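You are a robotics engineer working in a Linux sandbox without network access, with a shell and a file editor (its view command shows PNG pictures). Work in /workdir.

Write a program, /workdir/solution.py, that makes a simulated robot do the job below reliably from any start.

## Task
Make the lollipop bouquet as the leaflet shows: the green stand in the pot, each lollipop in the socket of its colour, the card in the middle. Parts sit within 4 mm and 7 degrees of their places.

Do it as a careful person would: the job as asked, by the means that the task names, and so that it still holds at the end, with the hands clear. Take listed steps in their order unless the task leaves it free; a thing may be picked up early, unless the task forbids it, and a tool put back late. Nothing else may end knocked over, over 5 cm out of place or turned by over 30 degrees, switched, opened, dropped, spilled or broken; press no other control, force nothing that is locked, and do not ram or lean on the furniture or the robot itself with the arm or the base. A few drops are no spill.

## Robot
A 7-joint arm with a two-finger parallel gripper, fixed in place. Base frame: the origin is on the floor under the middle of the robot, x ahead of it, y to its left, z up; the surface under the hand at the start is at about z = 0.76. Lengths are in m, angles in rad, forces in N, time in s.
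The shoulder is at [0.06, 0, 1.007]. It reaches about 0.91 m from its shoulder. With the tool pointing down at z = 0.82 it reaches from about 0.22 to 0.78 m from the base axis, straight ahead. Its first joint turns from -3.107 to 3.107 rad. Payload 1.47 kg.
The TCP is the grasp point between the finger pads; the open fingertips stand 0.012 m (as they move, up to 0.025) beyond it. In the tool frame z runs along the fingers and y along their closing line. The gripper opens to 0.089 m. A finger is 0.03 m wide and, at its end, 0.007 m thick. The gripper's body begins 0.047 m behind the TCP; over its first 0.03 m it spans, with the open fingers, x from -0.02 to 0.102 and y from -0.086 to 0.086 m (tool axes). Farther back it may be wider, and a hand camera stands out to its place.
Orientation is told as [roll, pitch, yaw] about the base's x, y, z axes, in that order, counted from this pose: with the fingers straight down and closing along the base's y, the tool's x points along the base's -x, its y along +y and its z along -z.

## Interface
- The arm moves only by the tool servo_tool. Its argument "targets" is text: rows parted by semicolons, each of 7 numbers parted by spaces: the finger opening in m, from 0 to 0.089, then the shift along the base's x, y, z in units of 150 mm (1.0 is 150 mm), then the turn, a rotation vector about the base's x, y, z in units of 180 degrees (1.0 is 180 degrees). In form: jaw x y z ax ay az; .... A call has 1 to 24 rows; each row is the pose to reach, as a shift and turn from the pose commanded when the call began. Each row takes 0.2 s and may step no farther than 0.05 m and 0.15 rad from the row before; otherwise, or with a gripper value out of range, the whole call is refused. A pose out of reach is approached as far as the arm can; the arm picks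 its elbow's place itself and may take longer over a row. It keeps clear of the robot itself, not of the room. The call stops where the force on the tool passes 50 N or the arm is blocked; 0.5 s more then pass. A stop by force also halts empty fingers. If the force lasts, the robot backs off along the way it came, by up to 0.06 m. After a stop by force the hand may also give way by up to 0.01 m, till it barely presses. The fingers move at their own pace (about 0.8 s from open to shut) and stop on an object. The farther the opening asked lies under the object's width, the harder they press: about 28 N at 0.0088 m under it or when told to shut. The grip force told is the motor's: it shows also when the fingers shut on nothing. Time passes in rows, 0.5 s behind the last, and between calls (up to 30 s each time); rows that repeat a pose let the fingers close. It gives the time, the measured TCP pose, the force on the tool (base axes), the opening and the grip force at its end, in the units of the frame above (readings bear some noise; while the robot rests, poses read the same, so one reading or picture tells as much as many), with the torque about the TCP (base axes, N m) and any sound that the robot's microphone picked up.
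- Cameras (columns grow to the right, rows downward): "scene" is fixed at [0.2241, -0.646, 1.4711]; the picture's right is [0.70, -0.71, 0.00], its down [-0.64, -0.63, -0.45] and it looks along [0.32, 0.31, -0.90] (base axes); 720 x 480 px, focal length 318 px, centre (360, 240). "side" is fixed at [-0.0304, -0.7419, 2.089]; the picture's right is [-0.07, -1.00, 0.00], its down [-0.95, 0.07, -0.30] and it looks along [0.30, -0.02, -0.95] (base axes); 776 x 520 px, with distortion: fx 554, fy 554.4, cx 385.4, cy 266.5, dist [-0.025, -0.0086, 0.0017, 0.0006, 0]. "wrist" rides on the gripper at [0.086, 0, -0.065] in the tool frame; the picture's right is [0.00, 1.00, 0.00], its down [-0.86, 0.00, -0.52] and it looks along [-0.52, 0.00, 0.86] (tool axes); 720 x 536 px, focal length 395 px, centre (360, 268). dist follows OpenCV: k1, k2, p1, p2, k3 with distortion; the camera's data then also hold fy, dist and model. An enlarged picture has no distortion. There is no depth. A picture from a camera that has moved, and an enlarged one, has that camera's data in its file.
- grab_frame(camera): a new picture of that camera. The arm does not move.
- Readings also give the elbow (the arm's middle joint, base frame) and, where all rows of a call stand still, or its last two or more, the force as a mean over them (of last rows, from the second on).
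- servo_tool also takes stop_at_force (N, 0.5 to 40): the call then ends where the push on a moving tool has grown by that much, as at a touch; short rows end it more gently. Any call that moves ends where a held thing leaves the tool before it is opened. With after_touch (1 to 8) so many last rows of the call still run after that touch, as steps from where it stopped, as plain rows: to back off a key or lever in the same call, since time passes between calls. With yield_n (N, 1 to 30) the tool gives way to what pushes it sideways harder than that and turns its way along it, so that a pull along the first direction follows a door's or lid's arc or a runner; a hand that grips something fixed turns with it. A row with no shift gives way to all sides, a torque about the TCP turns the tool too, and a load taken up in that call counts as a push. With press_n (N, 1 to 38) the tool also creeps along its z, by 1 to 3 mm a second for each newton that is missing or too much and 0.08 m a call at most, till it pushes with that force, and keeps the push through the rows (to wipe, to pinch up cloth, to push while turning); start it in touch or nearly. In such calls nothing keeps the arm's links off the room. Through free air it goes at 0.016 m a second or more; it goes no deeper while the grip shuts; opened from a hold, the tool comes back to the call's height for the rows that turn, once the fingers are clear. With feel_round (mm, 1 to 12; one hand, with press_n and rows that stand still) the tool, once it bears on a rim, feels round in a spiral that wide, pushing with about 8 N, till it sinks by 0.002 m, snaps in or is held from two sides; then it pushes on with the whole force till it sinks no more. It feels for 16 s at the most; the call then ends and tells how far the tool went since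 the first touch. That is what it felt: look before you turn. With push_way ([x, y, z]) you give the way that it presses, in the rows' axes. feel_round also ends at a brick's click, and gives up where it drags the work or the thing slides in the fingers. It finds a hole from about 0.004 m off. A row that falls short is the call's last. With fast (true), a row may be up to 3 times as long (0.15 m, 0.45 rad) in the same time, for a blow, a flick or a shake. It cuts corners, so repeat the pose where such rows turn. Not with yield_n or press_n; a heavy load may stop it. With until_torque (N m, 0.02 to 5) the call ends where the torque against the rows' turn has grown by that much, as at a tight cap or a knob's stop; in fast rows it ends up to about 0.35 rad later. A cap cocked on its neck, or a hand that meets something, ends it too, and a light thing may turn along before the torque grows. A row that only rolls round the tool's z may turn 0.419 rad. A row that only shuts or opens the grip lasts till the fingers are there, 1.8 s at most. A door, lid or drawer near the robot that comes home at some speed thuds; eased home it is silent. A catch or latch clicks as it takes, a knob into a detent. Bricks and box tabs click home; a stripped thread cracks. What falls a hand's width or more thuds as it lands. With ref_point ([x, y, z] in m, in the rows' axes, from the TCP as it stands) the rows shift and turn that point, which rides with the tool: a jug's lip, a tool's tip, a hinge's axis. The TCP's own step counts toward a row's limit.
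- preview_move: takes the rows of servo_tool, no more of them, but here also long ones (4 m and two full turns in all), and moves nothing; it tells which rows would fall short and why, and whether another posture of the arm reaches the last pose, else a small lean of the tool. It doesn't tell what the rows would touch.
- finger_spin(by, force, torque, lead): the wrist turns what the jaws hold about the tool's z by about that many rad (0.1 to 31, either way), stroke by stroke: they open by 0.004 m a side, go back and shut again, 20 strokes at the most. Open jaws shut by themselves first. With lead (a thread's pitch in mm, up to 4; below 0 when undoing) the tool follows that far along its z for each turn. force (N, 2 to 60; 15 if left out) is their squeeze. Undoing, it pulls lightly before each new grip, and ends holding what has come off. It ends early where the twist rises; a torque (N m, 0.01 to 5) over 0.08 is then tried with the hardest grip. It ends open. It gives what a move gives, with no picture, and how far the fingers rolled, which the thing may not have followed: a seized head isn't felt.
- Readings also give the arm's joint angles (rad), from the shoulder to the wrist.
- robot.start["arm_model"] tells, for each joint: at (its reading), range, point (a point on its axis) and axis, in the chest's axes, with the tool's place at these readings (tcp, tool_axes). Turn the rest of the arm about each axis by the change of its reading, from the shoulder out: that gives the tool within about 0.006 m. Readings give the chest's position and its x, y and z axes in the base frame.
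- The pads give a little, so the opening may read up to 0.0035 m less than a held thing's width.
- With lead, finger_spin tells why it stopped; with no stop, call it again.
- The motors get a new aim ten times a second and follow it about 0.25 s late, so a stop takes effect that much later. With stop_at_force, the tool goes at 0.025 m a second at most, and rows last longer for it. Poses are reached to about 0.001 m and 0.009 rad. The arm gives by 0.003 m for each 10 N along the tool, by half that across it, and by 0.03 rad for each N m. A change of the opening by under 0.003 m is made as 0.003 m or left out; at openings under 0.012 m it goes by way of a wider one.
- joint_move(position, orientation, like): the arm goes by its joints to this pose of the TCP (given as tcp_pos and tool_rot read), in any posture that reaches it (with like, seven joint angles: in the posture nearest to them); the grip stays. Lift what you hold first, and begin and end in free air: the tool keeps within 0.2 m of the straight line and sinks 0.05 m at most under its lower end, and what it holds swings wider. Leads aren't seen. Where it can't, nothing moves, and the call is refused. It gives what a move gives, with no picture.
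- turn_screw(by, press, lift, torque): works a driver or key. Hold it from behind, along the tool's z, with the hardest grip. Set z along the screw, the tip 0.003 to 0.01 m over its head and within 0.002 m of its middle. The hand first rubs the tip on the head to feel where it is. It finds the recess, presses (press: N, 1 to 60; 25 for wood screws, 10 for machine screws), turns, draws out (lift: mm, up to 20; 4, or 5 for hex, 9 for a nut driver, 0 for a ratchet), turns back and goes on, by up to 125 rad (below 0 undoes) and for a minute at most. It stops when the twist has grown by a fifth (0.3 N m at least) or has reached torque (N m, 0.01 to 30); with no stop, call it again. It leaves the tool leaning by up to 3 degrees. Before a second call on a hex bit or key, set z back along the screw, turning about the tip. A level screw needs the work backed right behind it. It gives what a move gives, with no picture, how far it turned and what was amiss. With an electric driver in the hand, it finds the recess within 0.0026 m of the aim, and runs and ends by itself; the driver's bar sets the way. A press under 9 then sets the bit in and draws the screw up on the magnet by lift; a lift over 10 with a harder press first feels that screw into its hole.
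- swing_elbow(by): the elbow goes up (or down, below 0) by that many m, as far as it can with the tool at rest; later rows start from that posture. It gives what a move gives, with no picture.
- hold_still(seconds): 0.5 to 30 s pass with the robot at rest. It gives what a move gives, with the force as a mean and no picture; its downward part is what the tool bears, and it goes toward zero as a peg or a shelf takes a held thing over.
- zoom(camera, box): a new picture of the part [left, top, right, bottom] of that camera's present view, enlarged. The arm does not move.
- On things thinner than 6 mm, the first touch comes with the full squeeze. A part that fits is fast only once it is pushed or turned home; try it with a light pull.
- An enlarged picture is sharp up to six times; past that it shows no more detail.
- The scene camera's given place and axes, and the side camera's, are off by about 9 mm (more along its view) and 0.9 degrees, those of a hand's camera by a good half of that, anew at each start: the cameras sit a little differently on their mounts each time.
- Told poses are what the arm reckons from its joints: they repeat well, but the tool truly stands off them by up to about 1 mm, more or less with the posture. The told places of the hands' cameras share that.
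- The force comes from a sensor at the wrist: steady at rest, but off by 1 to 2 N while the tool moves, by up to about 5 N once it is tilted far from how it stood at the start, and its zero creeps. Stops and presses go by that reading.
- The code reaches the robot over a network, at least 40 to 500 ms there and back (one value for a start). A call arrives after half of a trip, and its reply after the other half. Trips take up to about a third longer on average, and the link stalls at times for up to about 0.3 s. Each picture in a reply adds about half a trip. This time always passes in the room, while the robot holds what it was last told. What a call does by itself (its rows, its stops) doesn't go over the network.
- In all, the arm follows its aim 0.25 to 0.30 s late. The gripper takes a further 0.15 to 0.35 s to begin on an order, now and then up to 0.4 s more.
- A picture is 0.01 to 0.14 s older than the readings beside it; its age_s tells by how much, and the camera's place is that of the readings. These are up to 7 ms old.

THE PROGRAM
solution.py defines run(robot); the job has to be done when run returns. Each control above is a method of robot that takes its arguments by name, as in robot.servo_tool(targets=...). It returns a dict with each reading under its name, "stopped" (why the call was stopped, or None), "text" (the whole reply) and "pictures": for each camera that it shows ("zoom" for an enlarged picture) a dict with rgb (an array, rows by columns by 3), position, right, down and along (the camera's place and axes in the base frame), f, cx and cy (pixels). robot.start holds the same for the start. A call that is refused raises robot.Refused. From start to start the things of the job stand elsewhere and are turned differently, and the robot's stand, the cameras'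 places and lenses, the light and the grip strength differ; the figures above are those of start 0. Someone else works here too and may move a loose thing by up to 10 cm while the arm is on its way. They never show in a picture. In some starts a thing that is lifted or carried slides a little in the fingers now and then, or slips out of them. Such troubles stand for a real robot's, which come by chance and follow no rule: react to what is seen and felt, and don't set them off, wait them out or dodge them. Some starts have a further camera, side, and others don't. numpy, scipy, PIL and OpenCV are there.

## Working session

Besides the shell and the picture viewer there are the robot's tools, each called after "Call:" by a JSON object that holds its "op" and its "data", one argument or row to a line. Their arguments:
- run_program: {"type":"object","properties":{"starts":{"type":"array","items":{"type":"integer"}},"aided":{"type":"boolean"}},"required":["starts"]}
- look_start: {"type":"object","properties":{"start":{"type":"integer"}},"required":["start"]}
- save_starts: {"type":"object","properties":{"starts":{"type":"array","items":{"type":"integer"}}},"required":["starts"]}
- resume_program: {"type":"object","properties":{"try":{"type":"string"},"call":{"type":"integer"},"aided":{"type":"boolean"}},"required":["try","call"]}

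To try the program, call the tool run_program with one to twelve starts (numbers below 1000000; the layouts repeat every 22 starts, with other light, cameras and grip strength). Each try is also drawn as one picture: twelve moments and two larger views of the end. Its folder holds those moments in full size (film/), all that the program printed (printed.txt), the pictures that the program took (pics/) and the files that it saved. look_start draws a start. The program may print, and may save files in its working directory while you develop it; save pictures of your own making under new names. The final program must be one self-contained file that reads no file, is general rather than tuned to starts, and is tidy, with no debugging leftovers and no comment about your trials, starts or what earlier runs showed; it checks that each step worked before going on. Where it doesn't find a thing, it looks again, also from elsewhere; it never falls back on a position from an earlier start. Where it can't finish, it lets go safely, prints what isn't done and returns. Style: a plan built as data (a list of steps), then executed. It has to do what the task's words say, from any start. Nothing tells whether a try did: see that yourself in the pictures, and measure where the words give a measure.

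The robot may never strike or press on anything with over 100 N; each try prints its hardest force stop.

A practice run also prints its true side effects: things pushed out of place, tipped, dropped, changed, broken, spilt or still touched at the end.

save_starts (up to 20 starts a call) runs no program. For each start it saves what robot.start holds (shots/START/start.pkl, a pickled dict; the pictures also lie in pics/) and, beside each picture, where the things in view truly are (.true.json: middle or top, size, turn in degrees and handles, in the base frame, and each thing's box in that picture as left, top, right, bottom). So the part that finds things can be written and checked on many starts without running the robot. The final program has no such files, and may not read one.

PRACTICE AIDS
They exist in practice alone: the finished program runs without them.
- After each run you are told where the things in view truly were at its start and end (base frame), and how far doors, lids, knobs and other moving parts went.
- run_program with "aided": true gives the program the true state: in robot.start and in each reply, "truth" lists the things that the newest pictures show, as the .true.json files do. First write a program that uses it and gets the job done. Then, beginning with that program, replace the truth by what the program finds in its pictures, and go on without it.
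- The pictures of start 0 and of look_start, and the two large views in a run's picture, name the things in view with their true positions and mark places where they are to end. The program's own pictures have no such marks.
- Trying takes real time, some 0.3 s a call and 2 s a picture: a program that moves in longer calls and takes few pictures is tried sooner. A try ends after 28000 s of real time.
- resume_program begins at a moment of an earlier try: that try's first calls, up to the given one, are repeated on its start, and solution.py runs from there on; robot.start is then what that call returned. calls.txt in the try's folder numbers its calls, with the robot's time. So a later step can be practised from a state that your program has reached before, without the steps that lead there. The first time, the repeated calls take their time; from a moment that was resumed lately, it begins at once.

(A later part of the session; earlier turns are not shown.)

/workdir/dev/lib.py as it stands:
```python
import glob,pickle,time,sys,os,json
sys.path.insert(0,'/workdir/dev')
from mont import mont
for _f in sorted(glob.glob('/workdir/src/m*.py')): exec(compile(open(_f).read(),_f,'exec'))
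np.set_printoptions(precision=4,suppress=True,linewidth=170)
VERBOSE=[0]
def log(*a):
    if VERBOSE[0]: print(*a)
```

```bash
cd /workdir && cat src/m8_plan.py src/m9_bench.py
```

```text
# ---------------------------------------------------------------- ways to hold the parts, and places for them

# A hold grips one of a part's solids. It offers a grasp for each mix of its options, of which the first are the best:
# the tool's azimuth, lean and slant about an axis in degrees, a station on that axis, its x and its z in the tool frame,
# and whether the tool comes in along its own z (1) or from above (0). A tight hold takes any values between its options.
Hold = namedtuple("Hold", "solid axis opening width cost options tight", defaults=[False])
Offers = namedtuple("Offers", "tools hovers lifts costs merits")
ALL_ROUND, ANY_TURN = range(0, 360, 12), (-30, 390)
HEAD_SLANTS = -48, -54, -42, -36, -30, -20, -10, 0, 10, 20


def plumb(pose):
    return along(pose[:3, 3], -Z, pose[:3, 2])


def stands_in_hole(pose):
    return pose[2, 2] < -0.9


def either_way(most, step):
    return sorted(span(-most, most, step), key=abs)


LOLLIPOP_HOLDS = [
    Hold(0, plumb, 0.046, 0.030, 0.0, (ALL_ROUND, (0, 8, -8), HEAD_SLANTS, [0], (-0.007, 0, 0.007), (0.016, 0.019), [0])),
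    Hold(0, plumb, 0.038, 0.030, 0.5, (ALL_ROUND, (0, 10, -10, 18, -18, 25, -25), HEAD_SLANTS, [0],
                                       (-0.007, -0.010, 0, 0.010), (0.016, 0.019, 0.0215), [0])),
    Hold(1, np.array, 0.014, 0.0045, 1.0, (ALL_ROUND, [0], (84, 90, 96, 78, 102, 66, 114, 54),
                                           span(0.047, 0.107, 0.010), [0], (0.017, 0.019, 0.021, 0.0225), [0])),
    Hold(0, plumb, 0.036, 0.030, 2.0, (ANY_TURN, (0, -36, 36), (0, -68, 68), [0],
                                       (0, -0.012, 0.012), (0.016, 0.022), (0, 1)), True),
    Hold(1, np.array, 0.010, 0.0045, 2.0, (ANY_TURN, [0], (90, 30, 150), (0.038, 0.109),
                                           (0, -0.012, 0.012), (0.017, 0.023), (0, 1)), True)]

# A shove pushes a lollipop's head with the shut fingers; its last options are the push's bearing and length.
SHOVE = Hold(0, plumb, 0.0, 0.0, 0.0, (ANY_TURN, (0, -45, 45), (0, -68, 68), [0], (0, -0.022, 0.022),
                                       (0.012, 0.032), (0, 1), ANY_TURN, (0.025, 0.08)), True)
POST_HOLD = Hold(1, lambda pose: pose @ POST, 0.036, 0.018, 0.0,
                 (ALL_ROUND, (0, 10, -10), either_way(32, 8), (0.011, 0.007), [0], [0.015], [0]))
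CARD_STICK_HOLD = Hold(1, np.array, 0.020, 0.0058, 0.0,
                       (ALL_ROUND, [0], (35, 42, 28, 50, 58, 65), (0.066, 0.058, 0.050, 0.074), [0], (0.016, 0.020), [1]))
CARD_FACE_HOLD = Hold(0, np.array, 0.030, 0.004, 0.0, ((0, 180), [0], either_way(60, 10), (-0.008, -0.016), [0], [0.018], [1]))
HOLDS = {"stand": [POST_HOLD], "card": [CARD_STICK_HOLD], **dict.fromkeys(COLOURS, LOLLIPOP_HOLDS)}
TIPS = {"stand": 0 * Z, "card": CARD_STICK * Z, **dict.fromkeys(COLOURS, STICK * Z)}


def offers_of(hold, pose, rows):
    """The tool poses that rows of a hold's options give on a part at this pose, with the shifts to hover and to lift."""
    axes = Rotation.from_euler("ZXY", rows[:, :3] * [1, 1, -1], degrees=True).as_matrix()
    places = rows[:, 3:4] * Z - rows[:, 4:5] * axes[:, :, 0] - rows[:, 5:6] * axes[:, :, 2]
    tools, slanting = hold.axis(pose) @ frame(places, axes), (rows[:, 6:7] > 0.5) | stands_in_hole(pose)
    hovers = 0.08 * np.where(slanting, -tools[:, :3, 2], unit(Z - tools[:, 2:3, 1] * tools[:, :3, 1]))
    lifts = np.where(slanting, -0.08 * pose[:3, 2] if stands_in_hole(pose) else hovers, 0.08 * Z)
    costs = np.abs(rows[:, :7] - [option[0] for option in hold.options[:7]]) @ [0, 0.02, 0.012, 12, 15, 120, 0.2]
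    return Offers(tools, hovers, lifts, hold.cost + costs, 10 * (-0.3 - tools[:, 2, 2]))


# A berth is where a part goes: its seats there, all as good, and the way in, both in the frame of the host.
# The last stretch of the way, the depth, lies in a hole.
Berth = namedtuple("Berth", "host seats way depth")


def berth_in_hole(host, mouth, depth, length, rolls):
    seats = [mouth @ upright((depth - length) * Z, roll) for roll in np.radians(rolls)]
    return Berth(host, np.array(seats), mouth[:3, 2], depth)


BERTHS = {
    "stand": Berth("pot", np.array([upright(POT_FLOOR * Z, k * np.pi / 2) for k in range(4)]), -Z, POT_RIM - POT_FLOOR),
    "card": berth_in_hole("stand", POST, POST_DEPTH, CARD_STICK, [0]),
    **{colour: berth_in_hole("stand", SOCKETS[colour], SOCKET_DEPTH, STICK, ALL_ROUND) for colour in COLOURS}}

# The lollipops leave the hand no room to follow the card all the way down the post.
CARD_ENTRY = berth_in_hole("stand", POST, 0.030, CARD_STICK, range(-42, 43, 6))
CARD_HOME = berth_in_hole("card holder", CARD_HOLE, 0.025, CARD_STICK, range(-42, 43, 6))


# ---------------------------------------------------------------- choosing grasps and seats

Grasp = namedtuple("Grasp", "hold tool hover lift posture room merit")
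Delivery = namedtuple("Delivery", "grasp seat posture merit")


def hover_over(tools, way, depth):
    """The shift from a seat to where the hand camera has both part and host in sight."""
    return -(depth + 0.035) * way - 0.035 * tools[..., :3, 2]


class Planner:
    """Rates the ways to take a part and to bring it to a berth, with all other things where they are."""

    def __init__(self, kinematics, poses, name, failed=()):
        self.kinematics, self.poses, self.name, self.failed = kinematics, poses, name, failed
        self.pose = poses[name]
        self.floor = solids_of(poses, FLOOR)
        self.others = solids_of(poses, but=(name, *FLOOR))
        self.beads = beads_of(MODELS[name].bulk, 0.004)

    def elbow_room(self, tools, shifts, opening, own=(), worst=0.0):
        """How freely the hand passes from the tool poses by these shifts: 1 at best, below 0 not at all.

        Where it is worse than the worst, it is not told how much."""
        tips, blades, body = hand_beads(opening)
        tests = [(tips, self.floor, 0.0005, 0.002), (tips, own, 0.001, 0.003), (tips, self.others, 0.0012, 0.010),
                 (blades, own, 0.001, 0.003), (blades, self.others, 0.0012, 0.010),
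                 (body, own, 0.003, 0.006), (body, self.others, 0.004, 0.022), (body, self.floor, 0.005, 0.012)]
        merit = np.ones(len(tools))
        for shift, (beads, solids, least, ample) in itertools.product(shifts, tests):
            left = merit > worst
            spare = clearance(shifted(tools, shift)[left], beads, solids, ample) - least
            merit[left] = np.minimum(merit[left], spare / np.where(spare > 0, ample - least, 0.01))
        return merit

    def reach(self, tools, shifts):
        """The postures at the first shift, and how easily the arm goes on from there by the others."""
        postures, merit = self.kinematics.postures(shifted(tools, shifts[0]))
        joints = postures
        for shift in shifts:
            joints, ease = self.kinematics.solve(shifted(tools, shift), joints)
            room = self.kinematics.clearance(joints, self.floor + self.others)
            merit = np.min([merit, ease, 8 * (room - 0.012)], 0)
        return postures, np.minimum(merit / 0.25 - 0.1, 1)

    def pinned_by(self):
        """The lollipops that lie on the part."""
        drops = [frame(-depth * Z) for depth in span(0.003, 0.08, 0.002)]
        own, beads = solids_of(self.poses, [self.name]), beads_of(LOLLIPOP, 0.002)
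        return [colour for colour in COLOURS if colour != self.name and colour in self.poses
                and clearance(drops @ self.poses[colour], beads, own).min() < -0.002]

    def tip_shows(self, held):
        """For each pose of the part in the hand, whether the hand camera sees its tip from above."""
        tips = local(NOMINAL_MOUNT, put(held, [TIPS[self.name]])[:, 0])
        right, down = (tips[:, :2] / np.maximum(tips[:, 2:], 1e-3)).T
        return (np.abs(right) < 0.5) & (down > -0.62) & (down < 0.05) & (np.abs(held[:, 2, 2]) > 0.4)

    def shoves(self, offers, rows):
        """The offers set back beside the head, with the push as their lift, rated by how it hits and where it ends."""
        head, ways, lengths = self.pose[:3, 3], heading(np.radians(rows[:, 7])), rows[:, 8:]
        fingers = put(offers.tools, np.vstack(hand_beads(0.0)[:2])[:, :3]) - head
        ahead = (fingers * ways[:, None]).sum(-1)
        aside = norm(fingers - ahead[..., None] * ways[:, None])
        touch = np.where(aside < HEAD, ahead + np.sqrt(np.abs(HEAD ** 2 - aside ** 2)), -aside)
        weights = np.exp((touch - touch.max(1, keepdims=True)) / 0.001)
        normals = -unit(((fingers - touch[..., None] * ways[:, None]) * weights[..., None]).sum(1))
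        ends = head + lengths * unit((ways + normals) * [1, 1, 0])
        gain = np.subtract(*(np.min([solid.gap(place) for solid in self.others], 0) for place in (ends, head)))
        start, end = (local(self.poses["table"], place)[..., 1] for place in (head, ends))
        merits = [offers.merits, 8 * ((normals * ways).sum(1) - 0.8), 100 * (HEAD - 0.004 - aside.min(1)), (gain - 0.006) / 0.03,
                  (end + 0.13) / 0.03, (max(start, 0.13) - end) / 0.015]
        return offers._replace(tools=shifted(offers.tools, -(touch.max(1)[:, None] + 0.006) * ways),
                               lifts=(lengths + 0.006) * ways, merits=np.min(merits, 0))

    def offers(self, hold, rows, lifted, aimed):
        offers = offers_of(hold, self.pose, rows)
        tools, _, lifts, costs, merits = offers = self.shoves(offers, rows) if hold is SHOVE else offers
        lifts *= lifted
        if aimed:
            merits[~self.tip_shows(inverse(tools) @ self.pose)] = -9
        for tool in self.failed:
            costs += 2 * (norm(tools[:, :3, 3] - tool[:3, 3]) < 0.01) * (
                norm(turn_between(tools[:, :3, :3], tool[:3, :3])) < 0.3)
        return offers

    def rate(self, hold, offers, worst=0.0):
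        """For each offer the room that hand and part have, the ease that the arm has, and its posture at the hover."""
        own, fixed = solids_of(self.poses, [self.name]), solids_of(self.poses, but=(self.name, *COLOURS))
        room = np.minimum(offers.merits, self.elbow_room(
            offers.tools, [share * offers.hovers for share in (0, 0.2, 0.45, 0.7, 1)], hold.opening, own, worst))
        ease, postures, left = np.full(len(room), -9.0), np.zeros((len(room), 7)), room > worst
        if left.any():
            tools, hovers, lifts = (part[left] for part in offers[:3])
            beads, poses = self.beads[:1] if hold is SHOVE else self.beads, np.broadcast_to(self.pose, tools.shape)
            drag = [clearance(shifted(poses, share * lifts), beads, fixed, 0.0) for share in (0, 0.15, 0.4, 0.7, 1)]
            room[left] = np.min([room[left], 1 + 400 * (np.min(drag, 0) - drag[0]),
                                 self.elbow_room(tools, [0], hold.width, own[:hold.solid] + own[hold.solid + 1:], worst),
                                 self.elbow_room(tools, [lifts / 3, lifts / 1.5, lifts], hold.width, (), worst)], 0)
            postures[left], ease[left] = self.reach(tools, [hovers, 0, lifts])
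        return room, ease, postures

    def grasps(self, hold, lifted=True, aimed=False):
        """The grasps of this hold that can be made, about the best first; aimed ones keep the tip in sight."""
        def promise(rows):
            some = self.offers(hold, rows, lifted, aimed)
            room, ease, _ = self.rate(hold, some, worst=-1.5)
            return np.minimum(room, 0.5 * ease) - 0.03 * some.costs

        bounds = [list(map(end, hold.options)) for end in (min, max)]
        offers = self.offers(hold, climb(promise, *bounds) if hold.tight else grid(*hold.options), lifted, aimed)
        order = np.argsort(offers.costs, kind="stable")
        order = order[offers.merits[order] > 0]
        for batch in np.array_split(order, len(order) // 500 + 1):
            some = Offers(*(part[batch] for part in offers))
            room, ease, postures = self.rate(hold, some)
            merit = room + ease - some.costs
            for k in np.argsort(-merit):
                if min(room[k], ease[k]) > 0:
                    yield Grasp(hold, some.tools[k], some.hovers[k], some.lifts[k], postures[k], room[k], merit[k])

    def delivery(self, grasps, berth):
        """The best of these grasps (of one hold) with its best seat in the berth, or None."""
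        hold, host = grasps[0].hold, self.poses[berth.host]
        pairs = grid(range(len(grasps)), range(len(berth.seats)))
        goals, way = host @ berth.seats[pairs[:, 1]], host[:3, :3] @ berth.way
        tools = goals @ inverse(self.pose) @ np.array([grasp.tool for grasp in grasps])[pairs[:, 0]]
        hover, back = hover_over(tools, way, berth.depth), -0.06 * tools[:, :3, 2]
        inward = [0, -berth.depth * way, (hover - berth.depth * way) / 2, hover]
        room = np.minimum(self.elbow_room(tools, inward, hold.width),
                          self.elbow_room(tools, [0, back / 3, back], hold.opening))
        bystanders = solids_of(self.poses, but=(self.name, berth.host, "pot", *FLOOR))
        for shift in inward:
            room = np.minimum(room, 150 * (clearance(shifted(goals, shift), self.beads, bystanders, 0.01) - 0.002))
        left = np.flatnonzero(room > 0)
        if not len(left):
            return None
        postures, ease = self.reach(tools[left], [hover[left], -berth.depth * way, 0, back[left]])
        starts = [grasps[k] for k in pairs[left, 0]]
        merit = room[left] + ease + [start.merit for start in starts]
        merit -= 0.08 * np.abs(postures - [start.posture for start in starts]).max(1)
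        if berth.depth:
            mouth = put(goals[0], TIPS[self.name]) - (berth.depth + 0.012) * way
            eyes = put(tools[left], [CAMERA_AT])[:, 0] - (berth.depth + 0.005) * way
            merit -= sum(0.5 * hidden(mouth, eyes, bystanders, margin) for margin in (0.003, 0.007, 0.012))
        best = np.where(ease > 0, merit, -np.inf).argmax()
        seat = berth.seats[pairs[left[best], 1]]
        return Delivery(starts[best], seat, postures[best], merit[best]) if ease[best] > 0 else None

    def choose(self, berth, tight=False):
        """The best way to take the part and bring it to the berth, or None; tight holds are a last resort."""
        best = None
        for hold in HOLDS[self.name]:
            if hold.tight and (not tight or best and best.grasp.room > 0.25):
                break
            grasps = self.grasps(hold, aimed=berth.depth > 0)
            for _ in range(5):
                if best and best.merit > 3.2 - hold.cost and not hold.tight:
                    break
                some = list(itertools.islice(grasps, max(4, 180 // len(berth.seats))))
                delivery = some and self.delivery(some, berth)
                if delivery and (not best or (delivery.grasp.room > best.grasp.room + 0.1 if hold.tight
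                                              else delivery.merit > best.merit)):
                    best = delivery
                if not some or (best and best.merit > some[-1].merit + 1.5):
                    break
        return best

    def turning_grasp(self, goal):
        """A grasp with which the card can be turned to the goal where it stands, or None."""
        for hold in (CARD_FACE_HOLD, CARD_STICK_HOLD):
            for grasp in itertools.islice(self.grasps(hold, lifted=False), 40):
                tool = goal @ inverse(self.pose) @ grasp.tool
                path = np.vstack([between(grasp.tool, tool, 0.02, 0.15), [shifted(tool, -0.06 * tool[:3, 2])]])
                if min(self.elbow_room(path, [0], hold.opening).min(), self.kinematics.solve(path, grasp.posture)[1].min()) > 0.02:
                    return grasp
        return None

    def clearing(self, resting, pitches=(0,)):
        """A berth of free places on the board from which the part, resting like this, is easy to take."""
        board, hold = self.poses["board"], HOLDS[self.name][0]
        resting = frame(axes=resting)
        resting[2, 3] = 0.001 - (put(resting, self.beads[:, :3])[:, 2] - self.beads[:, 3]).min()
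        spots = np.array([upright((x, y, 0), yaw) @ resting for x, y, yaw in
                          grid(span(-0.26, 0.26, 0.04), span(-0.11, 0.11, 0.037), np.radians(range(0, 360, 30)))])
        spots = spots[(np.abs(put(spots, self.beads[:, :3])[..., :2]) < BOARD.half[:2] - 0.008).all((1, 2))]
        room = clearance(board @ spots, self.beads, self.others)
        roomy = np.argsort(-room)[:160]
        spots = spots[roomy]
        tools = board @ spots @ inverse(resting) @ offers_of(hold, resting, grid(*hold.options)[:1]).tools[0]
        merit = room[roomy] / 0.05 + self.elbow_room(tools, [0, 0.04 * Z], hold.opening)
        merit += self.reach(tools, [0.08 * Z, 0])[1] + np.random.default_rng(0).uniform(0, 0.3, len(spots))
        turns = [frame(axes=spin(pitch * Y) @ spin(roll * Z)) for pitch in pitches for roll in (0, 0.35, -0.35, 0.7, -0.7)]
        seats = [spot @ turn for spot in spots[np.argsort(-merit)[:16]] for turn in turns]
        return Berth("board", np.array(seats), -Z, 0.0)

    def parking(self):
        """The berth where the part can wait."""
        if self.name == "card":
            return CARD_HOME
        ahead = Planner(self.kinematics, {**self.poses, "bouquet": self.poses.get("pot", np.eye(4))}, self.name)
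        if self.name == "stand":
            return ahead.clearing(np.eye(3))
        return ahead.clearing(along((0, 0, 0), heading(0, -0.113), Z)[:3, :3], pitches=(0, 0.13))


# ---------------------------------------------------------------- keeping track of the things

# Each stop of a tour has the camera's place, 0.38 m over the board, and the point on the board that it looks at.
TOURS = [[((-0.36, -0.14), (-0.31, -0.05)), ((-0.30, 0.10), (-0.28, -0.05)), ((-0.05, 0.10), (-0.05, -0.07)),
          ((0.20, 0.07), (0.15, -0.07)), ((0.18, -0.18), (0.17, -0.04)), ((-0.08, -0.15), (-0.08, -0.05))],
         [((-0.16, -0.10), (-0.10, 0.08)), ((0.12, -0.10), (0.10, 0.08)), ((0.30, -0.10), (0.28, 0.02)),
          ((0.04, -0.02), (0.00, -0.10)), ((-0.22, 0.00), (-0.30, 0.05)), ((-0.45, 0.05), (-0.48, 0.02)),
          ((-0.48, -0.15), (-0.45, -0.05))]]

# What the arm keeps clear of, in the board's frame, before it has seen the things.
UNSEEN = [box((-1.0, 0.45), (-0.2, 1.0), (-0.05, 0.0)), box((-0.4, 0.3), (0.15, 0.4), (0, 0.27)),
          box((-0.4, 0.3), (-0.15, 0.15), (0, 0.09)), box((0.12, 0.36), (-0.05, 0.15), (0, 0.2))]


class Lost(Trouble):
    """A thing is not where it was."""


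class Bench:
    """Where the things are, kept up to date with the hand camera."""

    def __init__(self, arm):
        self.arm, self.poses = arm, {}
        self.mount, self.gain = np.eye(4), np.ones(3, np.float32)

    def picture(self):
        view = self.arm.picture()
        view.pose, view.gain = view.told @ self.mount, self.gain
        log_view(view, self)
        return view

    def tour(self, stops, board, solids):
        views = []
        for eye, target in stops:
            eye, target = put(board, [[*eye, 0.38], [*target, 0]])
            self.arm.face(target, norm(eye - target), eye - target, solids + [solid.at(board) for solid in UNSEEN])
            views.append(self.picture())
            views[-1].load = self.arm.load
        return views

    def discover(self):
        """Finds the workplace and the things on it, and how the hand camera sits."""
        seen = [View(picture) for picture in self.arm.robot.start["pictures"].values()]
        for stops in TOURS:
            board = spot_board(seen, self.arm.kinematics.shoulder)[1]
            views = self.tour(stops, board, [])
            self.mount, board = calibrate(views, board)
            if board.support > 0.5:
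                break
            seen += views
        else:
            raise Trouble("the work board was not found")
        self.gain = white_balance(views, board.pose)
        for view in views:
            view.gain = self.gain
        table = fit(MODELS["table"], views, board.pose, (0.03, 0.015, 0, 0, 0, 0.025)).pose
        leaflet = fit(MODELS["leaflet"], views, table @ frame((0.045, 0.173, 0)), (0.02, 0.008, 0, 0, 0, 0.01)).pose
        self.poses.update(board=board.pose, table=table, gifts=table, leaflet=leaflet)
        self.survey(self.find(THINGS, views), TOURS[::-1])

    def find(self, names, views):
        """Finds these things in the views, first where they were, and tells which of them it could not find."""
        missing = []
        for name in names:
            guesses = [self.poses.pop(name)] if name in self.poses else []
            if name in BERTHS and BERTHS[name].host in self.poses:
                guesses += list(self.poses[BERTHS[name].host] @ BERTHS[name].seats[:4 if name == "stand" else 1])
            pose = Finder(views, self.poses).find(name, guesses)
            if pose is None:
                missing.append(name)
            else:
                self.poses[name] = pose
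            log("found", name, None if pose is None else (local(self.poses["board"], pose[:3, 3]) * 1e3).round(1))
        return missing

    def survey(self, names, tours=TOURS):
        """Looks for these things from one set of places, and for those still missing from the next."""
        for stops in tours:
            if names:
                names = self.find(names, self.tour(stops, self.poses["board"], solids_of(self.poses)))

    def review(self):
        """Looks at the bouquet from above and from two sides."""
        middle, board = put(self.pose("pot"), 0.15 * Z), self.poses["board"][:3, :3]
        views = []
        for side in (heading(-2.4, 0.8), heading(-0.7, 0.8), Z):
            self.arm.face(middle, 0.26, board @ side, solids_of(self.poses))
            views.append(self.picture())
        self.survey(self.find(BOUQUET, views))

    def pose(self, name):
        if name not in self.poses:
            raise Lost(f"the {name} was not found")
        return self.poses[name]

    def refit(self, name, views):
        """Makes a thing's pose more exact from close views, and tells whether they show enough of it for that."""
        model, others = MODELS[name], solids_of(self.poses, but=[name, *FLOOR])
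        found = newest = track(model, views, self.pose(name), SPREADS[name], others)
        if len(views) > 1:
            newest = fit(model, views[-1:], found.pose, 0.3 * np.array(SPREADS[name]), others, search=False)
        log("  refit", name, round(min(found.support, newest.support), 2), newest.marks, (local(self.poses[name], found.pose[:3, 3]) * 1e3).round(1), np.degrees(turn_between(np.eye(3), (inverse(self.poses[name]) @ found.pose)[:3, :3])).round(1))
        if newest.marks < 20:
            return False
        if min(found.support, newest.support) < 0.45:
            raise Lost(f"the {name} is not where it was")
        riders = [part for part in BERTHS if BERTHS[part].host == name and self.seated(part)]
        for part in riders:
            self.poses[part] = found.pose @ inverse(self.poses[name]) @ self.poses[part]
        if name == "stand" and self.seated(name):
            self.poses["pot"] = found.pose @ inverse(self.poses[name]) @ self.poses["pot"]
        self.poses[name] = found.pose
        return True

    def confirm(self, name):
        """Looks whether a part that was just let go has stayed there; a seated one is taken to lie on its seat."""
        released = self.poses[name]
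        was_seated = self.seated(name)
        self.refit(name, [self.picture()])
        if was_seated and self.sits(name, BERTHS[name], 0.006, 6):
            self.poses[name] = released

    def sits(self, name, berth, shift=0.0035, turn=5.0):
        """Whether a part lies within a shift and a turn (in degrees) of a seat in the berth."""
        if name not in self.poses or berth.host not in self.poses:
            return False
        pose, seats = self.poses[name], self.poses[berth.host] @ berth.seats
        shifts = norm(put(seats, [TIPS[name] / 2])[:, 0] - put(pose, TIPS[name] / 2))
        turns = norm(turn_between(seats[:, :3, :3], pose[:3, :3]))
        if name in COLOURS:
            turns = angle(seats[:, :3, 2], pose[:3, 2])
        return bool(((shifts < shift) & (turns < np.radians(turn))).any())

    def seated(self, name):
        """Whether a part sits in its place in the bouquet."""
        return self.sits(name, BERTHS[name], turn=4.0 if name == "card" else 5.0)

    def touching(self, name, gap=0.003):
        """The loose lollipops within this gap of a part, the nearest first."""
        own, beads = solids_of(self.poses, [name]), beads_of(LOLLIPOP, 0.002)
        gaps = {colour: clearance(self.poses[colour], beads, own)[0] for colour in COLOURS
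                if colour != name and colour in self.poses and not self.seated(colour)}
        return [colour for colour in sorted(gaps, key=gaps.get) if gaps[colour] < gap]

    def within_reach(self, colour):
        """Whether a lollipop will still be easy to take when the rest of the bouquet stands."""
        if self.seated(colour) or not {colour, "pot"} <= self.poses.keys():
            return True
        gone = {"stand", *COLOURS} - {colour, *self.touching(colour)}
        poses = {name: pose for name, pose in self.poses.items() if name not in gone}
        planner = Planner(self.arm.kinematics, {**poses, "bouquet": poses["pot"]}, colour)
        return any(grasp.room > 0.15 for hold in LOLLIPOP_HOLDS if not hold.tight
                   for grasp in itertools.islice(planner.grasps(hold), 30))

    def in_post(self, name):
        """Whether the card's stick stands in the post, however deep and however turned."""
        if name not in self.poses or "stand" not in self.poses:
            return False
        tip = local(self.poses["stand"] @ POST, put(self.poses[name], TIPS[name]))
        return bool(stands_in_hole(self.poses[name]) and norm(tip[:2]) < 0.006 and tip[2] > 0.01)
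```

```bash
cd /workdir && cat src/m9b_work.py; cat dev/sum.py dev/rv.py dev/ed.py
```

```text
# ---------------------------------------------------------------- handling the parts

# How far a part may have moved in the fingers, along and about the tool's axes.
SLIDE = np.array([0.002, 0.0005, 0.002, 0.02, 0.06, 0.02])


class Hand:
    """Takes parts and puts them into berths."""

    def __init__(self, robot):
        self.arm = Arm(robot)
        self.bench = Bench(self.arm)
        self.poses = self.bench.poses
        self.part = self.grasp = self.held = self.glimpse = None
        self.refuge = []
        self.tried = defaultdict(list)

    def planner(self, name):
        self.bench.pose(name)
        return Planner(self.arm.kinematics, self.poses, name, self.tried[name])

    def travel(self, posture):
        self.refuge = []
        self.arm.travel(posture, solids_of(self.poses, but=[self.part]))

    def withdraw(self):
        """Goes back into free air."""
        while self.refuge:
            self.arm.move(self.refuge.pop(0), step=0.01, stop_at_force=15)

    def gripping(self, hold):
        return 0.4 * hold.width < self.arm.width and abs(self.arm.width - hold.width) < 0.005

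    def hold_on(self, name, grasp, held):
        self.part, self.grasp, self.held = name, grasp, held
        self.arm.load = beads_of([solid.at(held) for solid in MODELS[name].bulk], 0.01)
        self.poses[name] = self.arm.pose @ held

    def let_go(self):
        self.poses[self.part] = self.arm.pose @ self.held
        self.part, self.glimpse, self.arm.load = None, None, NO_LOAD
        self.arm.grip(self.grasp.hold.opening)

    def release(self):
        """Opens the fingers and draws them back."""
        self.let_go()
        self.refuge = [shifted(self.arm.pose, -0.06 * self.arm.pose[:3, 2])]
        self.withdraw()

    def inspect(self):
        """Takes a picture and finds how the part lies in the fingers; the picture before helps if it agrees."""
        if not self.gripping(self.grasp.hold):
            raise Lost(f"the {self.part} left the fingers")
        view = self.bench.picture()
        others = [solid.at(inverse(view.tool)) for solid in solids_of(self.poses, but=[self.part, *FLOOR])]
        model, glimpse, pads = MODELS[self.part], view.in_hand(), frame(0.015 * Z)
        found = track(model, [glimpse], self.held, 2.5 * SLIDE, others, pads, held=True)
        if self.glimpse:
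            both = fit(model, [glimpse, self.glimpse], found.pose, SLIDE, others, pads, held=True)
            found = both if both.support > 0.88 * found.support else found
        log("  held", self.part, round(found.support, 2), found.marks, "at", (found.pose[:3, 3] * 1e3).round(1), "tip", (put(found.pose, TIPS[self.part]) * 1e3).round(1), "turn", np.degrees(turn_between(self.held[:3, :3], found.pose[:3, :3])).round(1))
        if found.support < 0.35:
            raise Trouble(f"the {self.part} does not show in the fingers")
        self.glimpse = glimpse
        self.hold_on(self.part, self.grasp, found.pose)
        return view

    def close_in(self, name, grasp):
        """Brings the fingers to their place at the part by sight, and tells how the part lies to the tool."""
        arm, relative = self.arm, inverse(self.poses[name]) @ grasp.tool
        arm.grip(min(arm.jaw, grasp.hold.opening))
        self.travel(grasp.posture)
        arm.grip(grasp.hold.opening)
        self.refuge = [arm.pose]
        views = []
        for _ in range(2):
            views.append(self.bench.picture())
            self.bench.refit(name, views)
            tool = self.poses[name] @ relative
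            if norm(tool[:3, 3] - grasp.tool[:3, 3]) > 0.008:
                raise Lost(f"the {name} has moved")
            self.refuge = [shifted(tool, grasp.hover)]
            arm.glide(shifted(tool, 0.45 * grasp.hover), step=0.005, stop_at_force=4)
        self.tried[name].append(tool)
        if arm.move(tool, step=0.003, stop_at_force=4):
            if norm(arm.pose[:3, 3] - tool[:3, 3]) > 0.003:
                raise Trouble("the fingers met something")
            arm.glide(shifted(arm.pose, 0.001 * unit(grasp.hover)))
        self.bench.refit(name, [*views, self.bench.picture()])
        return inverse(relative)

    def seize(self, name, grasp):
        held = self.close_in(name, grasp)
        self.arm.grip(max(grasp.hold.width - 0.012, 0))
        if not self.gripping(grasp.hold):
            self.arm.grip(grasp.hold.opening)
            raise Lost(f"the fingers missed the {name}")
        self.hold_on(name, grasp, held)

    def shove(self, name, grasp):
        log("== shove", name, round(grasp.room, 2), (self.poses["board"][:3, :3].T @ grasp.lift * 1e3).round())
        self.close_in(name, grasp)
        self.refuge.insert(0, self.arm.pose)
        self.arm.move(shifted(self.arm.pose, grasp.lift), step=0.004, stop_at_force=6)
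        self.look_around()

    def lift(self):
        start = self.arm.pose
        top = shifted(start, self.grasp.lift)
        if self.arm.move(top, step=0.005, stop_at_force=12) and self.gripping(self.grasp.hold):
            self.arm.move(start, step=0.005, stop_at_force=6)
            self.let_go()
            raise Trouble("the part does not come up")
        self.refuge = []
        self.inspect()

    def tool_for(self, berth, seat, height=0.0):
        """The tool's pose that holds the part this far over a seat."""
        return self.poses[berth.host] @ shifted(seat, -height * berth.way) @ inverse(self.held)

    def aim(self, berth, seat):
        """Brings the part just over the berth's mouth by sight; False if the way needs planning anew."""
        planned = self.tool_for(berth, seat, berth.depth + 0.005)
        for _ in range(5):
            view = self.inspect()
            seen = not berth.depth or self.bench.refit(berth.host, [view])
            tool = self.tool_for(berth, seat, berth.depth + (0.005 if seen else 0.015))
            if norm(tool[:3, 3] - planned[:3, 3]) > 0.018:
                return False
            change = norm(tool[:3, 3] - self.arm.pose[:3, 3])
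            self.refuge = [self.tool_for(berth, seat, berth.depth + 0.035)]
            self.arm.glide(tool, step=0.005, stop_at_force=5)
            if change < 0.002 or not berth.depth:
                break
        return True

    def push(self, berth, seat):
        """Lowers the part until it bears, and tells whether it is then in its seat."""
        self.arm.move(self.tool_for(berth, seat, -0.002), step=0.002, stop_at_force=6)
        log("push", self.part, "short", round((self.tool_for(berth, seat)[:3, 3] - self.arm.pose[:3, 3]) @ self.poses[berth.host][:3, :3] @ berth.way * 1e3, 1), self.arm.force)
        if not berth.depth:
            self.hold_on(self.part, self.grasp, self.held)
            return self.bench.sits(self.part, berth, 0.012, 20)
        self.glimpse = None
        self.bench.refit(berth.host, [self.inspect()])
        log_seat(self.bench, self.part, berth)
        return self.bench.sits(self.part, berth, 0.0045, 6)

    def bring(self, berth):
        """Puts the held part into the berth."""
        name = self.part
        for _ in range(5):
            self.withdraw()
            self.hold_on(name, self.grasp, self.held)
            self.bench.pose(berth.host)
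            delivery = self.planner(name).delivery([self.grasp._replace(tool=self.arm.pose)], berth)
            if not delivery:
                raise Trouble(f"the {name} cannot be brought to its place as it is held")
            self.travel(delivery.posture)
            try:
                if self.aim(berth, delivery.seat) and self.push(berth, delivery.seat):
                    return self.release()
            except Lost:
                if not self.gripping(self.grasp.hold):
                    raise
                self.look_around()
        raise Trouble(f"the {name} does not go in")

    def carry(self, name, delivery, berth):
        log("== carry", name, berth.host, delivery.grasp.hold[0], delivery.grasp.hold.opening, round(delivery.grasp.room, 2), round(delivery.merit, 2))
        disturbed = self.bench.touching(name)
        self.seize(name, delivery.grasp)
        self.lift()
        self.bring(berth)
        if berth is not CARD_ENTRY:
            self.bench.confirm(name)
        self.bench.survey(disturbed)

    def look_around(self):
        """Finds all things anew but the one in the hand."""
        self.withdraw()
        self.poses.pop(self.part, None)
        self.bench.survey([name for name in THINGS if name != self.part])

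    def put_down(self):
        """Puts the held part aside: at rest if it can, else as it is held, else right below."""
        self.hold_on(self.part, self.grasp, self.held)
        planner = self.planner(self.part)
        as_held = self.poses["board"][:3, :3].T @ planner.pose[:3, :3]
        for berth in (planner.parking(), planner.clearing(as_held)):
            try:
                return self.bring(berth)
            except Trouble:
                log(traceback.format_exc())
                if not self.gripping(self.grasp.hold):
                    return self.let_go()
        top = self.arm.pose
        self.arm.move(shifted(top, (BOARD_TOP - top[2, 3]) * Z), step=0.005, stop_at_force=4)
        self.let_go()
        self.refuge = [top]

    def recover(self):
        """After a trouble: gets the hand empty and clear, and finds the things anew."""
        self.withdraw()
        if self.part:
            self.arm.follow([self.arm.pose])
            if self.gripping(self.grasp.hold):
                self.put_down()
            else:
                self.let_go()
        try:
            self.look_around()
        except Trouble as trouble:
            print(f"Trouble while looking around: {trouble}.")
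            log(traceback.format_exc())


# ---------------------------------------------------------------- the steps
# A step's action is tried until its check holds. It is told how often it was tried before, and dares more each time.

def lay_aside(hand, name, least=0.0, tight=False):
    """Lays a part down where it is easy to take; False if there is no grasp on it with the least room."""
    planner = hand.planner(name)
    berth = planner.parking()
    delivery = planner.choose(berth, tight)
    if not delivery or delivery.grasp.room < least:
        return False
    hand.carry(name, delivery, berth)
    return True


def make_room(hand, name):
    """Lays aside a loose lollipop near the part, if it can; the nearest of those that lie on top goes first."""
    near = hand.bench.touching(name, 0.045)
    return any(lay_aside(hand, colour) for colour in sorted(near, key=lambda c: len(hand.planner(c).pinned_by())))


def free_lollipop(hand, colour, tries):
    """Gets a lollipop out of a tight spot: by a safe grasp, by clearing round it, by a shove or by a narrow grasp."""
    if hand.planner(colour).pinned_by() and make_room(hand, colour):
        return
    if lay_aside(hand, colour, least=0.2 - 0.05 * tries, tight=True) or make_room(hand, colour):
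        return
    shove = next(hand.planner(colour).grasps(SHOVE), None)
    if shove:
        hand.shove(colour, shove)
    elif not lay_aside(hand, colour, tight=True):
        raise Trouble("no grasp was found")


def place_stand(hand, name, tries):
    planner, berth = hand.planner(name), BERTHS[name]
    if planner.pinned_by() and tries < 3 and make_room(hand, name):
        return
    toward_back = (hand.bench.pose("pot") @ berth.seats)[:, :3, 1] @ hand.poses["board"][:3, 1]
    for seats in (berth.seats[[toward_back.argmax()]], berth.seats):
        choice = berth._replace(seats=seats)
        delivery = planner.choose(choice)
        if delivery:
            return hand.carry(name, delivery, choice)
        if tries < 2 and make_room(hand, name):
            return
    raise Trouble("no grasp was found")


def place_lollipop(hand, colour, tries):
    planner, berth = hand.planner(colour), BERTHS[colour]
    if planner.pinned_by() and tries < 4:
        return
    delivery = planner.choose(berth)
    log("plan", colour, tries, delivery and round(delivery.merit, 2))
    if delivery and delivery.merit > 2.2 - 1.2 * tries:
        hand.carry(colour, delivery, berth)
    elif tries:
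        free_lollipop(hand, colour, tries - 1)


def insert_card(hand, name, tries):
    delivery = hand.planner(name).choose(CARD_ENTRY)
    if not delivery:
        raise Trouble("no grasp was found")
    hand.carry(name, delivery, CARD_ENTRY)
    hand.poses[name] = hand.poses[name] @ frame((POST_DEPTH - CARD_ENTRY.depth) * Z)
    hand.bench.review()


def turn_card(hand, name, tries):
    """Turns the card toward its place, by a stroke that the arm can make, and sets it down to the post's bottom."""
    berth, planner = BERTHS[name], hand.planner(name)
    turn = turn_between(planner.pose[:3, :3], (hand.poses["stand"] @ berth.seats[0])[:3, :3]) @ Z
    for stroke in (3.2, 0.8, 0.4):
        seat = upright((0, 0, 0), np.clip(turn, -stroke, stroke) - turn) @ berth.seats[0]
        grasp = planner.turning_grasp(hand.poses["stand"] @ seat)
        if grasp:
            log("== turn", np.degrees(turn).round(1), stroke, grasp.hold.solid, round(grasp.merit, 2))
            hand.seize(name, grasp)
            goal = hand.poses["stand"] @ seat
            goal[:2, 3] = hand.poses[name][:2, 3]
            hand.arm.move(goal @ inverse(hand.held), step=0.002, stop_at_force=6)
            hand.release()
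            return hand.bench.review()
    raise Trouble("no grasp was found")


# Stages follow the leaflet's order; within a stage the order is free. Stage 0 only prepares, and may be given up.
Step = namedtuple("Step", "stage words part action check")
PLAN = [*(Step(0, f"the {colour} lollipop within reach", colour, free_lollipop, Bench.within_reach) for colour in COLOURS),
        Step(1, "the green stand in the pot", "stand", place_stand, Bench.seated),
        *(Step(2, f"the {colour} lollipop in its socket", colour, place_lollipop, Bench.seated) for colour in COLOURS),
        Step(3, "the card in the middle", "card", insert_card, Bench.in_post),
        Step(4, "the card facing the red lollipop", "card", turn_card, Bench.seated)]
MOST_TRIES, MOST_PREPARING = 12, 4


def open_steps(plan, bench):
    return [step for step in plan if not step.check(bench, step.part)]


def execute(plan, hand):
    tries = dict.fromkeys(plan, 0)
    while steps := open_steps([step for step in plan if step.stage or tries[step] < MOST_PREPARING], hand.bench):
        step = min(steps, key=lambda step: (step.stage, tries[step]))
        if tries[step] >= MOST_TRIES:
            return
        try:
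            step.action(hand, step.part, tries[step])
        except Trouble as trouble:
            print(f"Trouble with {step.words}: {trouble}.")
            log(traceback.format_exc())
            hand.recover()
        tries[step] += 1 if step.part in hand.poses else 3
        log_seat(hand.bench, step.part, BERTHS[step.part])


def run(robot):
    hand = Hand(robot)
    try:
        hand.bench.discover()
        execute(PLAN, hand)
        hand.arm.face(hand.bench.pose("pot")[:3, 3], 0.48, Z, solids_of(hand.poses))
    except Trouble as trouble:
        print(f"Stopped: {trouble}.")
    left = open_steps([step for step in PLAN if step.stage], hand.bench)
    print("Not done: " + "; ".join(step.words for step in left) + "." if left else "The bouquet is done.")
import sys,re,glob
for d in sorted(sum((glob.glob('/workdir/runs/'+a) for a in sys.argv[1:]),[])):
    out=[]; seat=None
    for l in open(d+'/log.txt'):
        l=l.rstrip()
        if l.startswith('== carry'):
            w=l.split(); out.append(f"\n {w[2]}>{' '.join(w[3:-4])} h{w[-4]} {w[-2]}/{w[-1]}")
        elif l.startswith('== shove'): out.append('\n'+l[2:])
        elif l.startswith('route') and int(l.split()[1])<-6: out.append(' route'+l.split()[1])
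        elif l.startswith('== turn'): out.append('\n turn '+l.split()[2])
        elif l.startswith('push'): 
            s=float(l.split()[3]); out.append(' ok' if s<2 else f' SHORT{s}')
        elif 'left the tool' in l: out.append(' SLIP@'+l.split()[1])
        elif l.startswith('<run_path>'): out.append(' !'+l.split(': ',1)[1])
        elif l.startswith('refused'): out.append(' refused')
        elif l.startswith('found') and l.endswith('None'): out.append(' ?'+l.split()[1])
        elif l.startswith('  held'):
            t=[abs(float(x)) for x in re.findall(r'-?[\d.]+',l.split('turn')[1])]
            if max(t)>3.5: out.append(f' turned{max(t)}')
            if float(l.split()[2])<0.6: out.append(' held'+l.split()[2])
        elif l.startswith('  refit'):
            w=l.replace('card holder','cardholder').split(); t=[abs(float(x)) for x in re.findall(r'-?[\d.]+',l.split('[')[1])]
            if float(w[2])<0.6 or int(w[3])<30: out.append(f' refit:{w[1]},{w[2]},{w[3]}')
            elif max(t)>4.5: out.append(f' moved:{w[1]},{max(t)}')
        elif l.startswith('    .') and 'stopped' in l and 'as was asked' not in l: out.append(' STOP:'+l.split(']')[2][:70])
    print(d.split('/')[-1],''.join(out).replace('\n',' |'))
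import sys; sys.path.insert(0,'/workdir/dev')
from lib import *
from PIL import Image
def views(run):
    d=glob.glob(f'/workdir/runs/{run}')[0]; L=pickle.load(open(d+'/views.pkl','rb'))
    F=[f for f in sorted(glob.glob(d+'/pics/*_wrist.png')) if not f.endswith('000_wrist.png')]
    return L,F
def view(run,k):
    L,F=views(run); e=L[k]; j=json.load(open(F[k][:-3]+'json')); j['rgb']=np.array(Image.open(F[k]).convert('RGB'))
    v=View(j,e['offset'],e['opening']); v.pose=v.told@e['mount']; v.gain=e['gain']; v.poses=e['poses']; v.next=L[k+1]['poses'] if k+1<len(L) else e['poses']; return v
def draw(v,poses,names=None,im=None,col=(255,0,255)):
    im=v.rgb.copy() if im is None else im
    for n in names or poses:
        if n in ('table','gifts','board','leaflet') or n not in poses: continue
        m=MODELS[n].edges(local(poses[n],v.eye))
        for u in v.project(put(poses[n],m[:,:3])):
            if abs(u).max()<3000: cv2.circle(im,(int(u[0]*8),int(u[1]*8)),6,col,-1,cv2.LINE_AA,3)
    return im
if __name__=='__main__':
    run=sys.argv[1]; ks=[int(a) for a in sys.argv[2:] if a.lstrip('-').isdigit()]; ov='o' in sys.argv
    ims=[]
    for k in ks:
        v=view(run,k); im=draw(v,v.poses) if ov else v.rgb.copy(); cv2.putText(im,str(k),(5,25),0,.9,(255,255,0),2); ims.append(im)
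    n=len(ims); mont(ims,'/workdir/pics/a.png',1 if n==1 else 2 if n<5 else 3,(720,536) if n<5 else (480,357))
def sub(path, old, new):
    path='/workdir/src/'+path
    s=open(path).read(); assert s.count(old)==1,(path,old,s.count(old)); open(path,'w').write(s.replace(old,new))
def between(path, a, b, new):
    path='/workdir/src/'+path
    s=open(path).read(); assert s.count(a)==1,(a,s.count(a)); i=s.index(a); j=s.index(b,i) if b else len(s); open(path,'w').write(s[:i]+new+s[j:])
```

Call:
{"op": "run_program", "data": {
  "starts": [47,69,22,26,27,30]
}}

```text
start 47: the program ran to its end; ended at 591 s after 310 calls; force stops 0; side effects: none; picture: runs/020_start47/film.png
truly, at the start (base frame, m): pink flower pot middle [0.383, -0.535, 0.802], turned 58.0 degrees; green stand middle [0.156, -0.663, 0.801], turned -12.0 degrees; red lollipop middle [0.643, -0.424, 0.773], turned -7.0 degrees; yellow lollipop middle [0.622, -0.511, 0.78], turned 129.0 degrees; blue lollipop middle [0.587, -0.509, 0.777], turned 175.0 degrees; orange lollipop middle [0.357, -0.402, 0.777], turned -107.0 degrees; purple lollipop middle [0.465, -0.328, 0.778], turned -42.0 degrees; round greeting card middle [0.237, -0.776, 0.867], turned -135.0 degrees; lollipop holder middle [0.499, -0.428, 0.784], turned -135.0 degrees; grey work board middle [0.364, -0.562, 0.764], turned -135.0 degrees; gift with a red bow middle [0.755, -0.532, 0.859], turned -134.0 degrees
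truly, at the end (base frame, m): pink flower pot middle [0.383, -0.535, 0.802], turned 58.0 degrees; green stand middle [0.383, -0.535, 0.851], turned -122.0 degrees; red lollipop middle [0.347, -0.513, 0.888], turned -137.0 degrees; yellow lollipop middle [0.351, -0.563, 0.888], turned 19.0 degrees; blue lollipop middle [0.399, -0.575, 0.888], turned 69.0 degrees; orange lollipop middle [0.426, -0.532, 0.888], turned -53.0 degrees; purple lollipop middle [0.393, -0.493, 0.888], turned -84.0 degrees; round greeting card middle [0.383, -0.535, 0.917], turned -121.0 degrees; grey work board middle [0.364, -0.562, 0.764], turned -135.0 degrees; lollipop holder middle [0.499, -0.428, 0.784], turned -135.0 degrees; leaflet middle [0.518, -0.796, 0.893], turned -135.0 degrees
truly, parts that move: upper blank right front tab turns from 90 (shut) to 0 (open) degrees: -0 at the start, -0 to -0 on the way, -0 at the end
Trouble with the yellow lollipop in its socket: the yellow has moved.
The bouquet is done.

start 69: the program ran to its end; ended at 551 s after 340 calls; force stops 0; side effects: none; picture: runs/020_start69/film.png
truly, at the start (base frame, m): pink flower pot middle [0.383, -0.535, 0.802], turned 58.0 degrees; green stand middle [0.156, -0.663, 0.801], turned -12.0 degrees; red lollipop middle [0.65, -0.424, 0.773], turned 7.0 degrees; yellow lollipop middle [0.654, -0.497, 0.774], turned 157.0 degrees; blue lollipop middle [0.587, -0.509, 0.777], turned 175.0 degrees; orange lollipop middle [0.357, -0.402, 0.777], turned -107.0 degrees; purple lollipop middle [0.465, -0.328, 0.778], turned -42.0 degrees; round greeting card middle [0.237, -0.776, 0.867], turned -135.0 degrees; lollipop holder middle [0.499, -0.428, 0.784], turned -135.0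 degrees
truly, at the end (base frame, m): pink flower pot middle [0.383, -0.535, 0.802], turned 58.0 degrees; green stand middle [0.383, -0.535, 0.851], turned -122.0 degrees; red lollipop middle [0.346, -0.512, 0.888], turned -130.0 degrees; yellow lollipop middle [0.35, -0.563, 0.888], turned -128.0 degrees; blue lollipop middle [0.399, -0.575, 0.888], turned -116.0 degrees; orange lollipop middle [0.426, -0.531, 0.888], turned -56.0 degrees; purple lollipop middle [0.393, -0.493, 0.888], turned -83.0 degrees; round greeting card middle [0.382, -0.534, 0.917], turned -122.0 degrees; grey work board middle [0.364, -0.562, 0.764], turned -135.0 degrees; lollipop holder middle [0.499, -0.428, 0.784], turned -135.0 degrees; leaflet middle [0.518, -0.796, 0.893], turned -135.0 degrees
truly, parts that move: upper blank right front tab turns from 90 (shut) to 0 (open) degrees: -0 at the start, -0 to -0 on the way, -0 at the end
Trouble with the blue lollipop in its socket: the blue left the fingers.
The bouquet is done.

start 22: the program ran to its end; ended at 514 s after 290 calls; force stops 0; side effects: none; picture: runs/020_start22/film.png
truly, at the start (base frame, m): pink flower pot middle [0.416, -0.587, 0.802], turned -45.0 degrees; green stand middle [0.166, -0.605, 0.801], turned -89.0 degrees; red lollipop middle [0.333, -0.521, 0.778], turned -78.0 degrees; yellow lollipop middle [0.713, -0.273, 0.769], turned 78.0 degrees; blue lollipop middle [0.289, -0.457, 0.775], turned 57.0 degrees; orange lollipop middle [0.535, -0.2, 0.769], turned -118.0 degrees; purple lollipop middle [0.422, -0.38, 0.778], turned 168.0 degrees; round greeting card middle [0.273, -0.741, 0.867], turned -135.0 degrees; grey work board middle [0.4, -0.527, 0.764],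 turned -135.0 degrees
truly, at the end (base frame, m): pink flower pot middle [0.416, -0.587, 0.802], turned -45.0 degrees; green stand middle [0.417, -0.587, 0.851], turned -135.0 degrees; red lollipop middle [0.386, -0.556, 0.888], turned -52.0 degrees; yellow lollipop middle [0.379, -0.606, 0.888], turned 52.0 degrees; blue lollipop middle [0.423, -0.629, 0.888], turned -2.0 degrees; orange lollipop middle [0.459, -0.593, 0.888], turned -5.0 degrees; purple lollipop middle [0.436, -0.548, 0.888], turned 70.0 degrees; round greeting card middle [0.417, -0.587, 0.917], turned -135.0 degrees; grey work board middle [0.4, -0.527, 0.764], turned -135.0 degrees; leaflet middle [0.552, -0.757, 0.893], turned -135.0 degrees; lollipop holder middle [0.534, -0.392, 0.784], turned -135.0 degrees; card holder middle [0.272, -0.739, 0.784], turned -135.0 degrees
truly, parts that move: upper blank right front tab turns from 90 (shut) to 0 (open) degrees: -0 at the start, -0 to -0 on the way, -0 at the end; lower blank right front tab turns from 90 (shut) to 0 (open) degrees: -0 at the start, -0 to -0 on the way, -0 at the end; upper blank front wall turns from 90 (shut) to 0 (open) degrees: 0 at the start, 0 to 0 on the way, 0 at the end; lower blank front wall turns from 90 (shut) to 0 (open) degrees: 0 at the start, 0 to 0 on the way, 0 at the end; upper blank right wall turns from 90 (shut) to 0 (open) degrees: 0 at the start, 0 to 0 on the way, 0 at the end
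The bouquet is done.

start 26: the program ran to its end; ended at 456 s after 259 calls; force stops 0; side effects: none; picture: runs/020_start26/film.png
truly, at the start (base frame, m): pink flower pot middle [0.417, -0.488, 0.802], turned -68.0 degrees; green stand middle [0.245, -0.683, 0.801], turned 101.0 degrees; red lollipop middle [0.691, -0.213, 0.769], turned -173.0 degrees; yellow lollipop middle [0.597, -0.277, 0.777], turned -61.0 degrees; blue lollipop middle [0.382, -0.591, 0.778], turned -126.0 degrees; orange lollipop middle [0.519, -0.288, 0.773], turned -172.0 degrees; purple lollipop middle [0.518, -0.544, 0.778], turned 163.0 degrees; round greeting card middle [0.344, -0.741, 0.867], turned -135.0 degrees; grey work board middle [0.47, -0.527, 0.764], turned -135.0 degrees
truly, at the end (base frame, m): pink flower pot middle [0.417, -0.488, 0.802], turned -68.0 degrees; green stand middle [0.417, -0.488, 0.851], turned -157.0 degrees; red lollipop middle [0.401, -0.448, 0.888], turned 169.0 degrees; yellow lollipop middle [0.375, -0.492, 0.888], turned 118.0 degrees; blue lollipop middle [0.408, -0.53, 0.888], turned -15.0 degrees; orange lollipop middle [0.454, -0.51, 0.888], turned -27.0 degrees; purple lollipop middle [0.45, -0.46, 0.888], turned -60.0 degrees; round greeting card middle [0.418, -0.487, 0.917], turned -157.0 degrees; grey work board middle [0.47, -0.527, 0.764], turned -135.0 degrees; lollipop holder middle [0.605, -0.392, 0.784], turned -135.0 degrees
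truly, parts that move: upper blank right front tab turns from 90 (shut) to 0 (open) degrees: -0 at the start, -0 to -0 on the way, -0 at the end; lower blank right front tab turns from 90 (shut) to 0 (open) degrees: -0 at the start, -0 to -0 on the way, -0 at the end
The bouquet is done.

start 27: the program ran to its end; ended at 607 s after 312 calls; force stops 0; side effects: none; picture: runs/020_start27/film.png
truly, at the start (base frame, m): pink flower pot middle [0.254, -0.576, 0.802], turned 73.0 degrees; green stand middle [0.098, -0.707, 0.801], turned 161.0 degrees; red lollipop middle [0.532, -0.408, 0.778], turned -141.0 degrees; yellow lollipop middle [0.424, -0.35, 0.778], turned 111.0 degrees; blue lollipop middle [0.589, -0.496, 0.777], turned 137.0 degrees; orange lollipop middle [0.356, -0.503, 0.778], turned -126.0 degrees; purple lollipop middle [0.541, -0.519, 0.778], turned 153.0 degrees; round greeting card middle [0.196, -0.819, 0.867], turned -135.0 degrees
truly, at the end (base frame, m): pink flower pot middle [0.254, -0.576, 0.802], turned 73.0 degrees; green stand middle [0.254, -0.576, 0.851], turned -107.0 degrees; red lollipop middle [0.213, -0.564, 0.888], turned 73.0 degrees; yellow lollipop middle [0.229, -0.611, 0.888], turned 26.0 degrees; blue lollipop middle [0.28, -0.611, 0.888], turned 72.0 degrees; orange lollipop middle [0.295, -0.562, 0.888], turned 24.0 degrees; purple lollipop middle [0.253, -0.533, 0.888], turned 136.0 degrees; round greeting card middle [0.253, -0.576, 0.917], turned -107.0 degrees; grey work board middle [0.322, -0.605, 0.764], turned -135.0 degrees; lollipop holder middle [0.456, -0.47, 0.784], turned -135.0 degrees
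truly, parts that move: upper blank right front tab turns from 90 (shut) to 0 (open) degrees: -0 at the start, -0 to -0 on the way, -0 at the end
Trouble with the green stand in the pot: the stand is not where it was.
The bouquet is done.

start 30: the program ran to its end; ended at 896 s after 490 calls; force stops 0; side effects: none; picture: runs/020_start30/film.png
truly, at the start (base frame, m): pink flower pot middle [0.4, -0.503, 0.802], turned -68.0 degrees; green stand middle [0.202, -0.583, 0.801], turned -6.0 degrees; red lollipop middle [0.661, -0.328, 0.774], turned 4.0 degrees; yellow lollipop middle [0.62, -0.273, 0.769], turned -148.0 degrees; blue lollipop middle [0.353, -0.599, 0.778], turned -137.0 degrees; orange lollipop middle [0.325, -0.366, 0.777], turned -111.0 degrees; purple lollipop middle [0.595, -0.413, 0.778], turned -26.0 degrees; round greeting card middle [0.237, -0.706, 0.867], turned -135.0 degrees
truly, at the end (base frame, m): pink flower pot middle [0.4, -0.504, 0.802], turned -68.0 degrees; green stand middle [0.401, -0.504, 0.851], turned -158.0 degrees; red lollipop middle [0.385, -0.464, 0.888], turned -27.0 degrees; yellow lollipop middle [0.358, -0.507, 0.888], turned 28.0 degrees; blue lollipop middle [0.391, -0.546, 0.888], turned -44.0 degrees; orange lollipop middle [0.438, -0.527, 0.888], turned 82.0 degrees; purple lollipop middle [0.434, -0.476, 0.888], turned -60.0 degrees; round greeting card middle [0.401, -0.504, 0.917], turned -158.0 degrees; grey work board middle [0.364, -0.491, 0.764], turned -135.0 degrees; lollipop holder middle [0.499, -0.357, 0.784], turned -135.0 degrees; leaflet middle [0.535, -0.694, 0.893], turned -135.0 degrees
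truly, parts that move: upper blank right front tab turns from 90 (shut) to 0 (open) degrees: -0 at the start, -0 to -0 on the way, -0 at the end; lower blank right front tab turns from 90 (shut) to 0 (open) degrees: -0 at the start, -0 to -0 on the way, -0 at the end
The bouquet is done.
```

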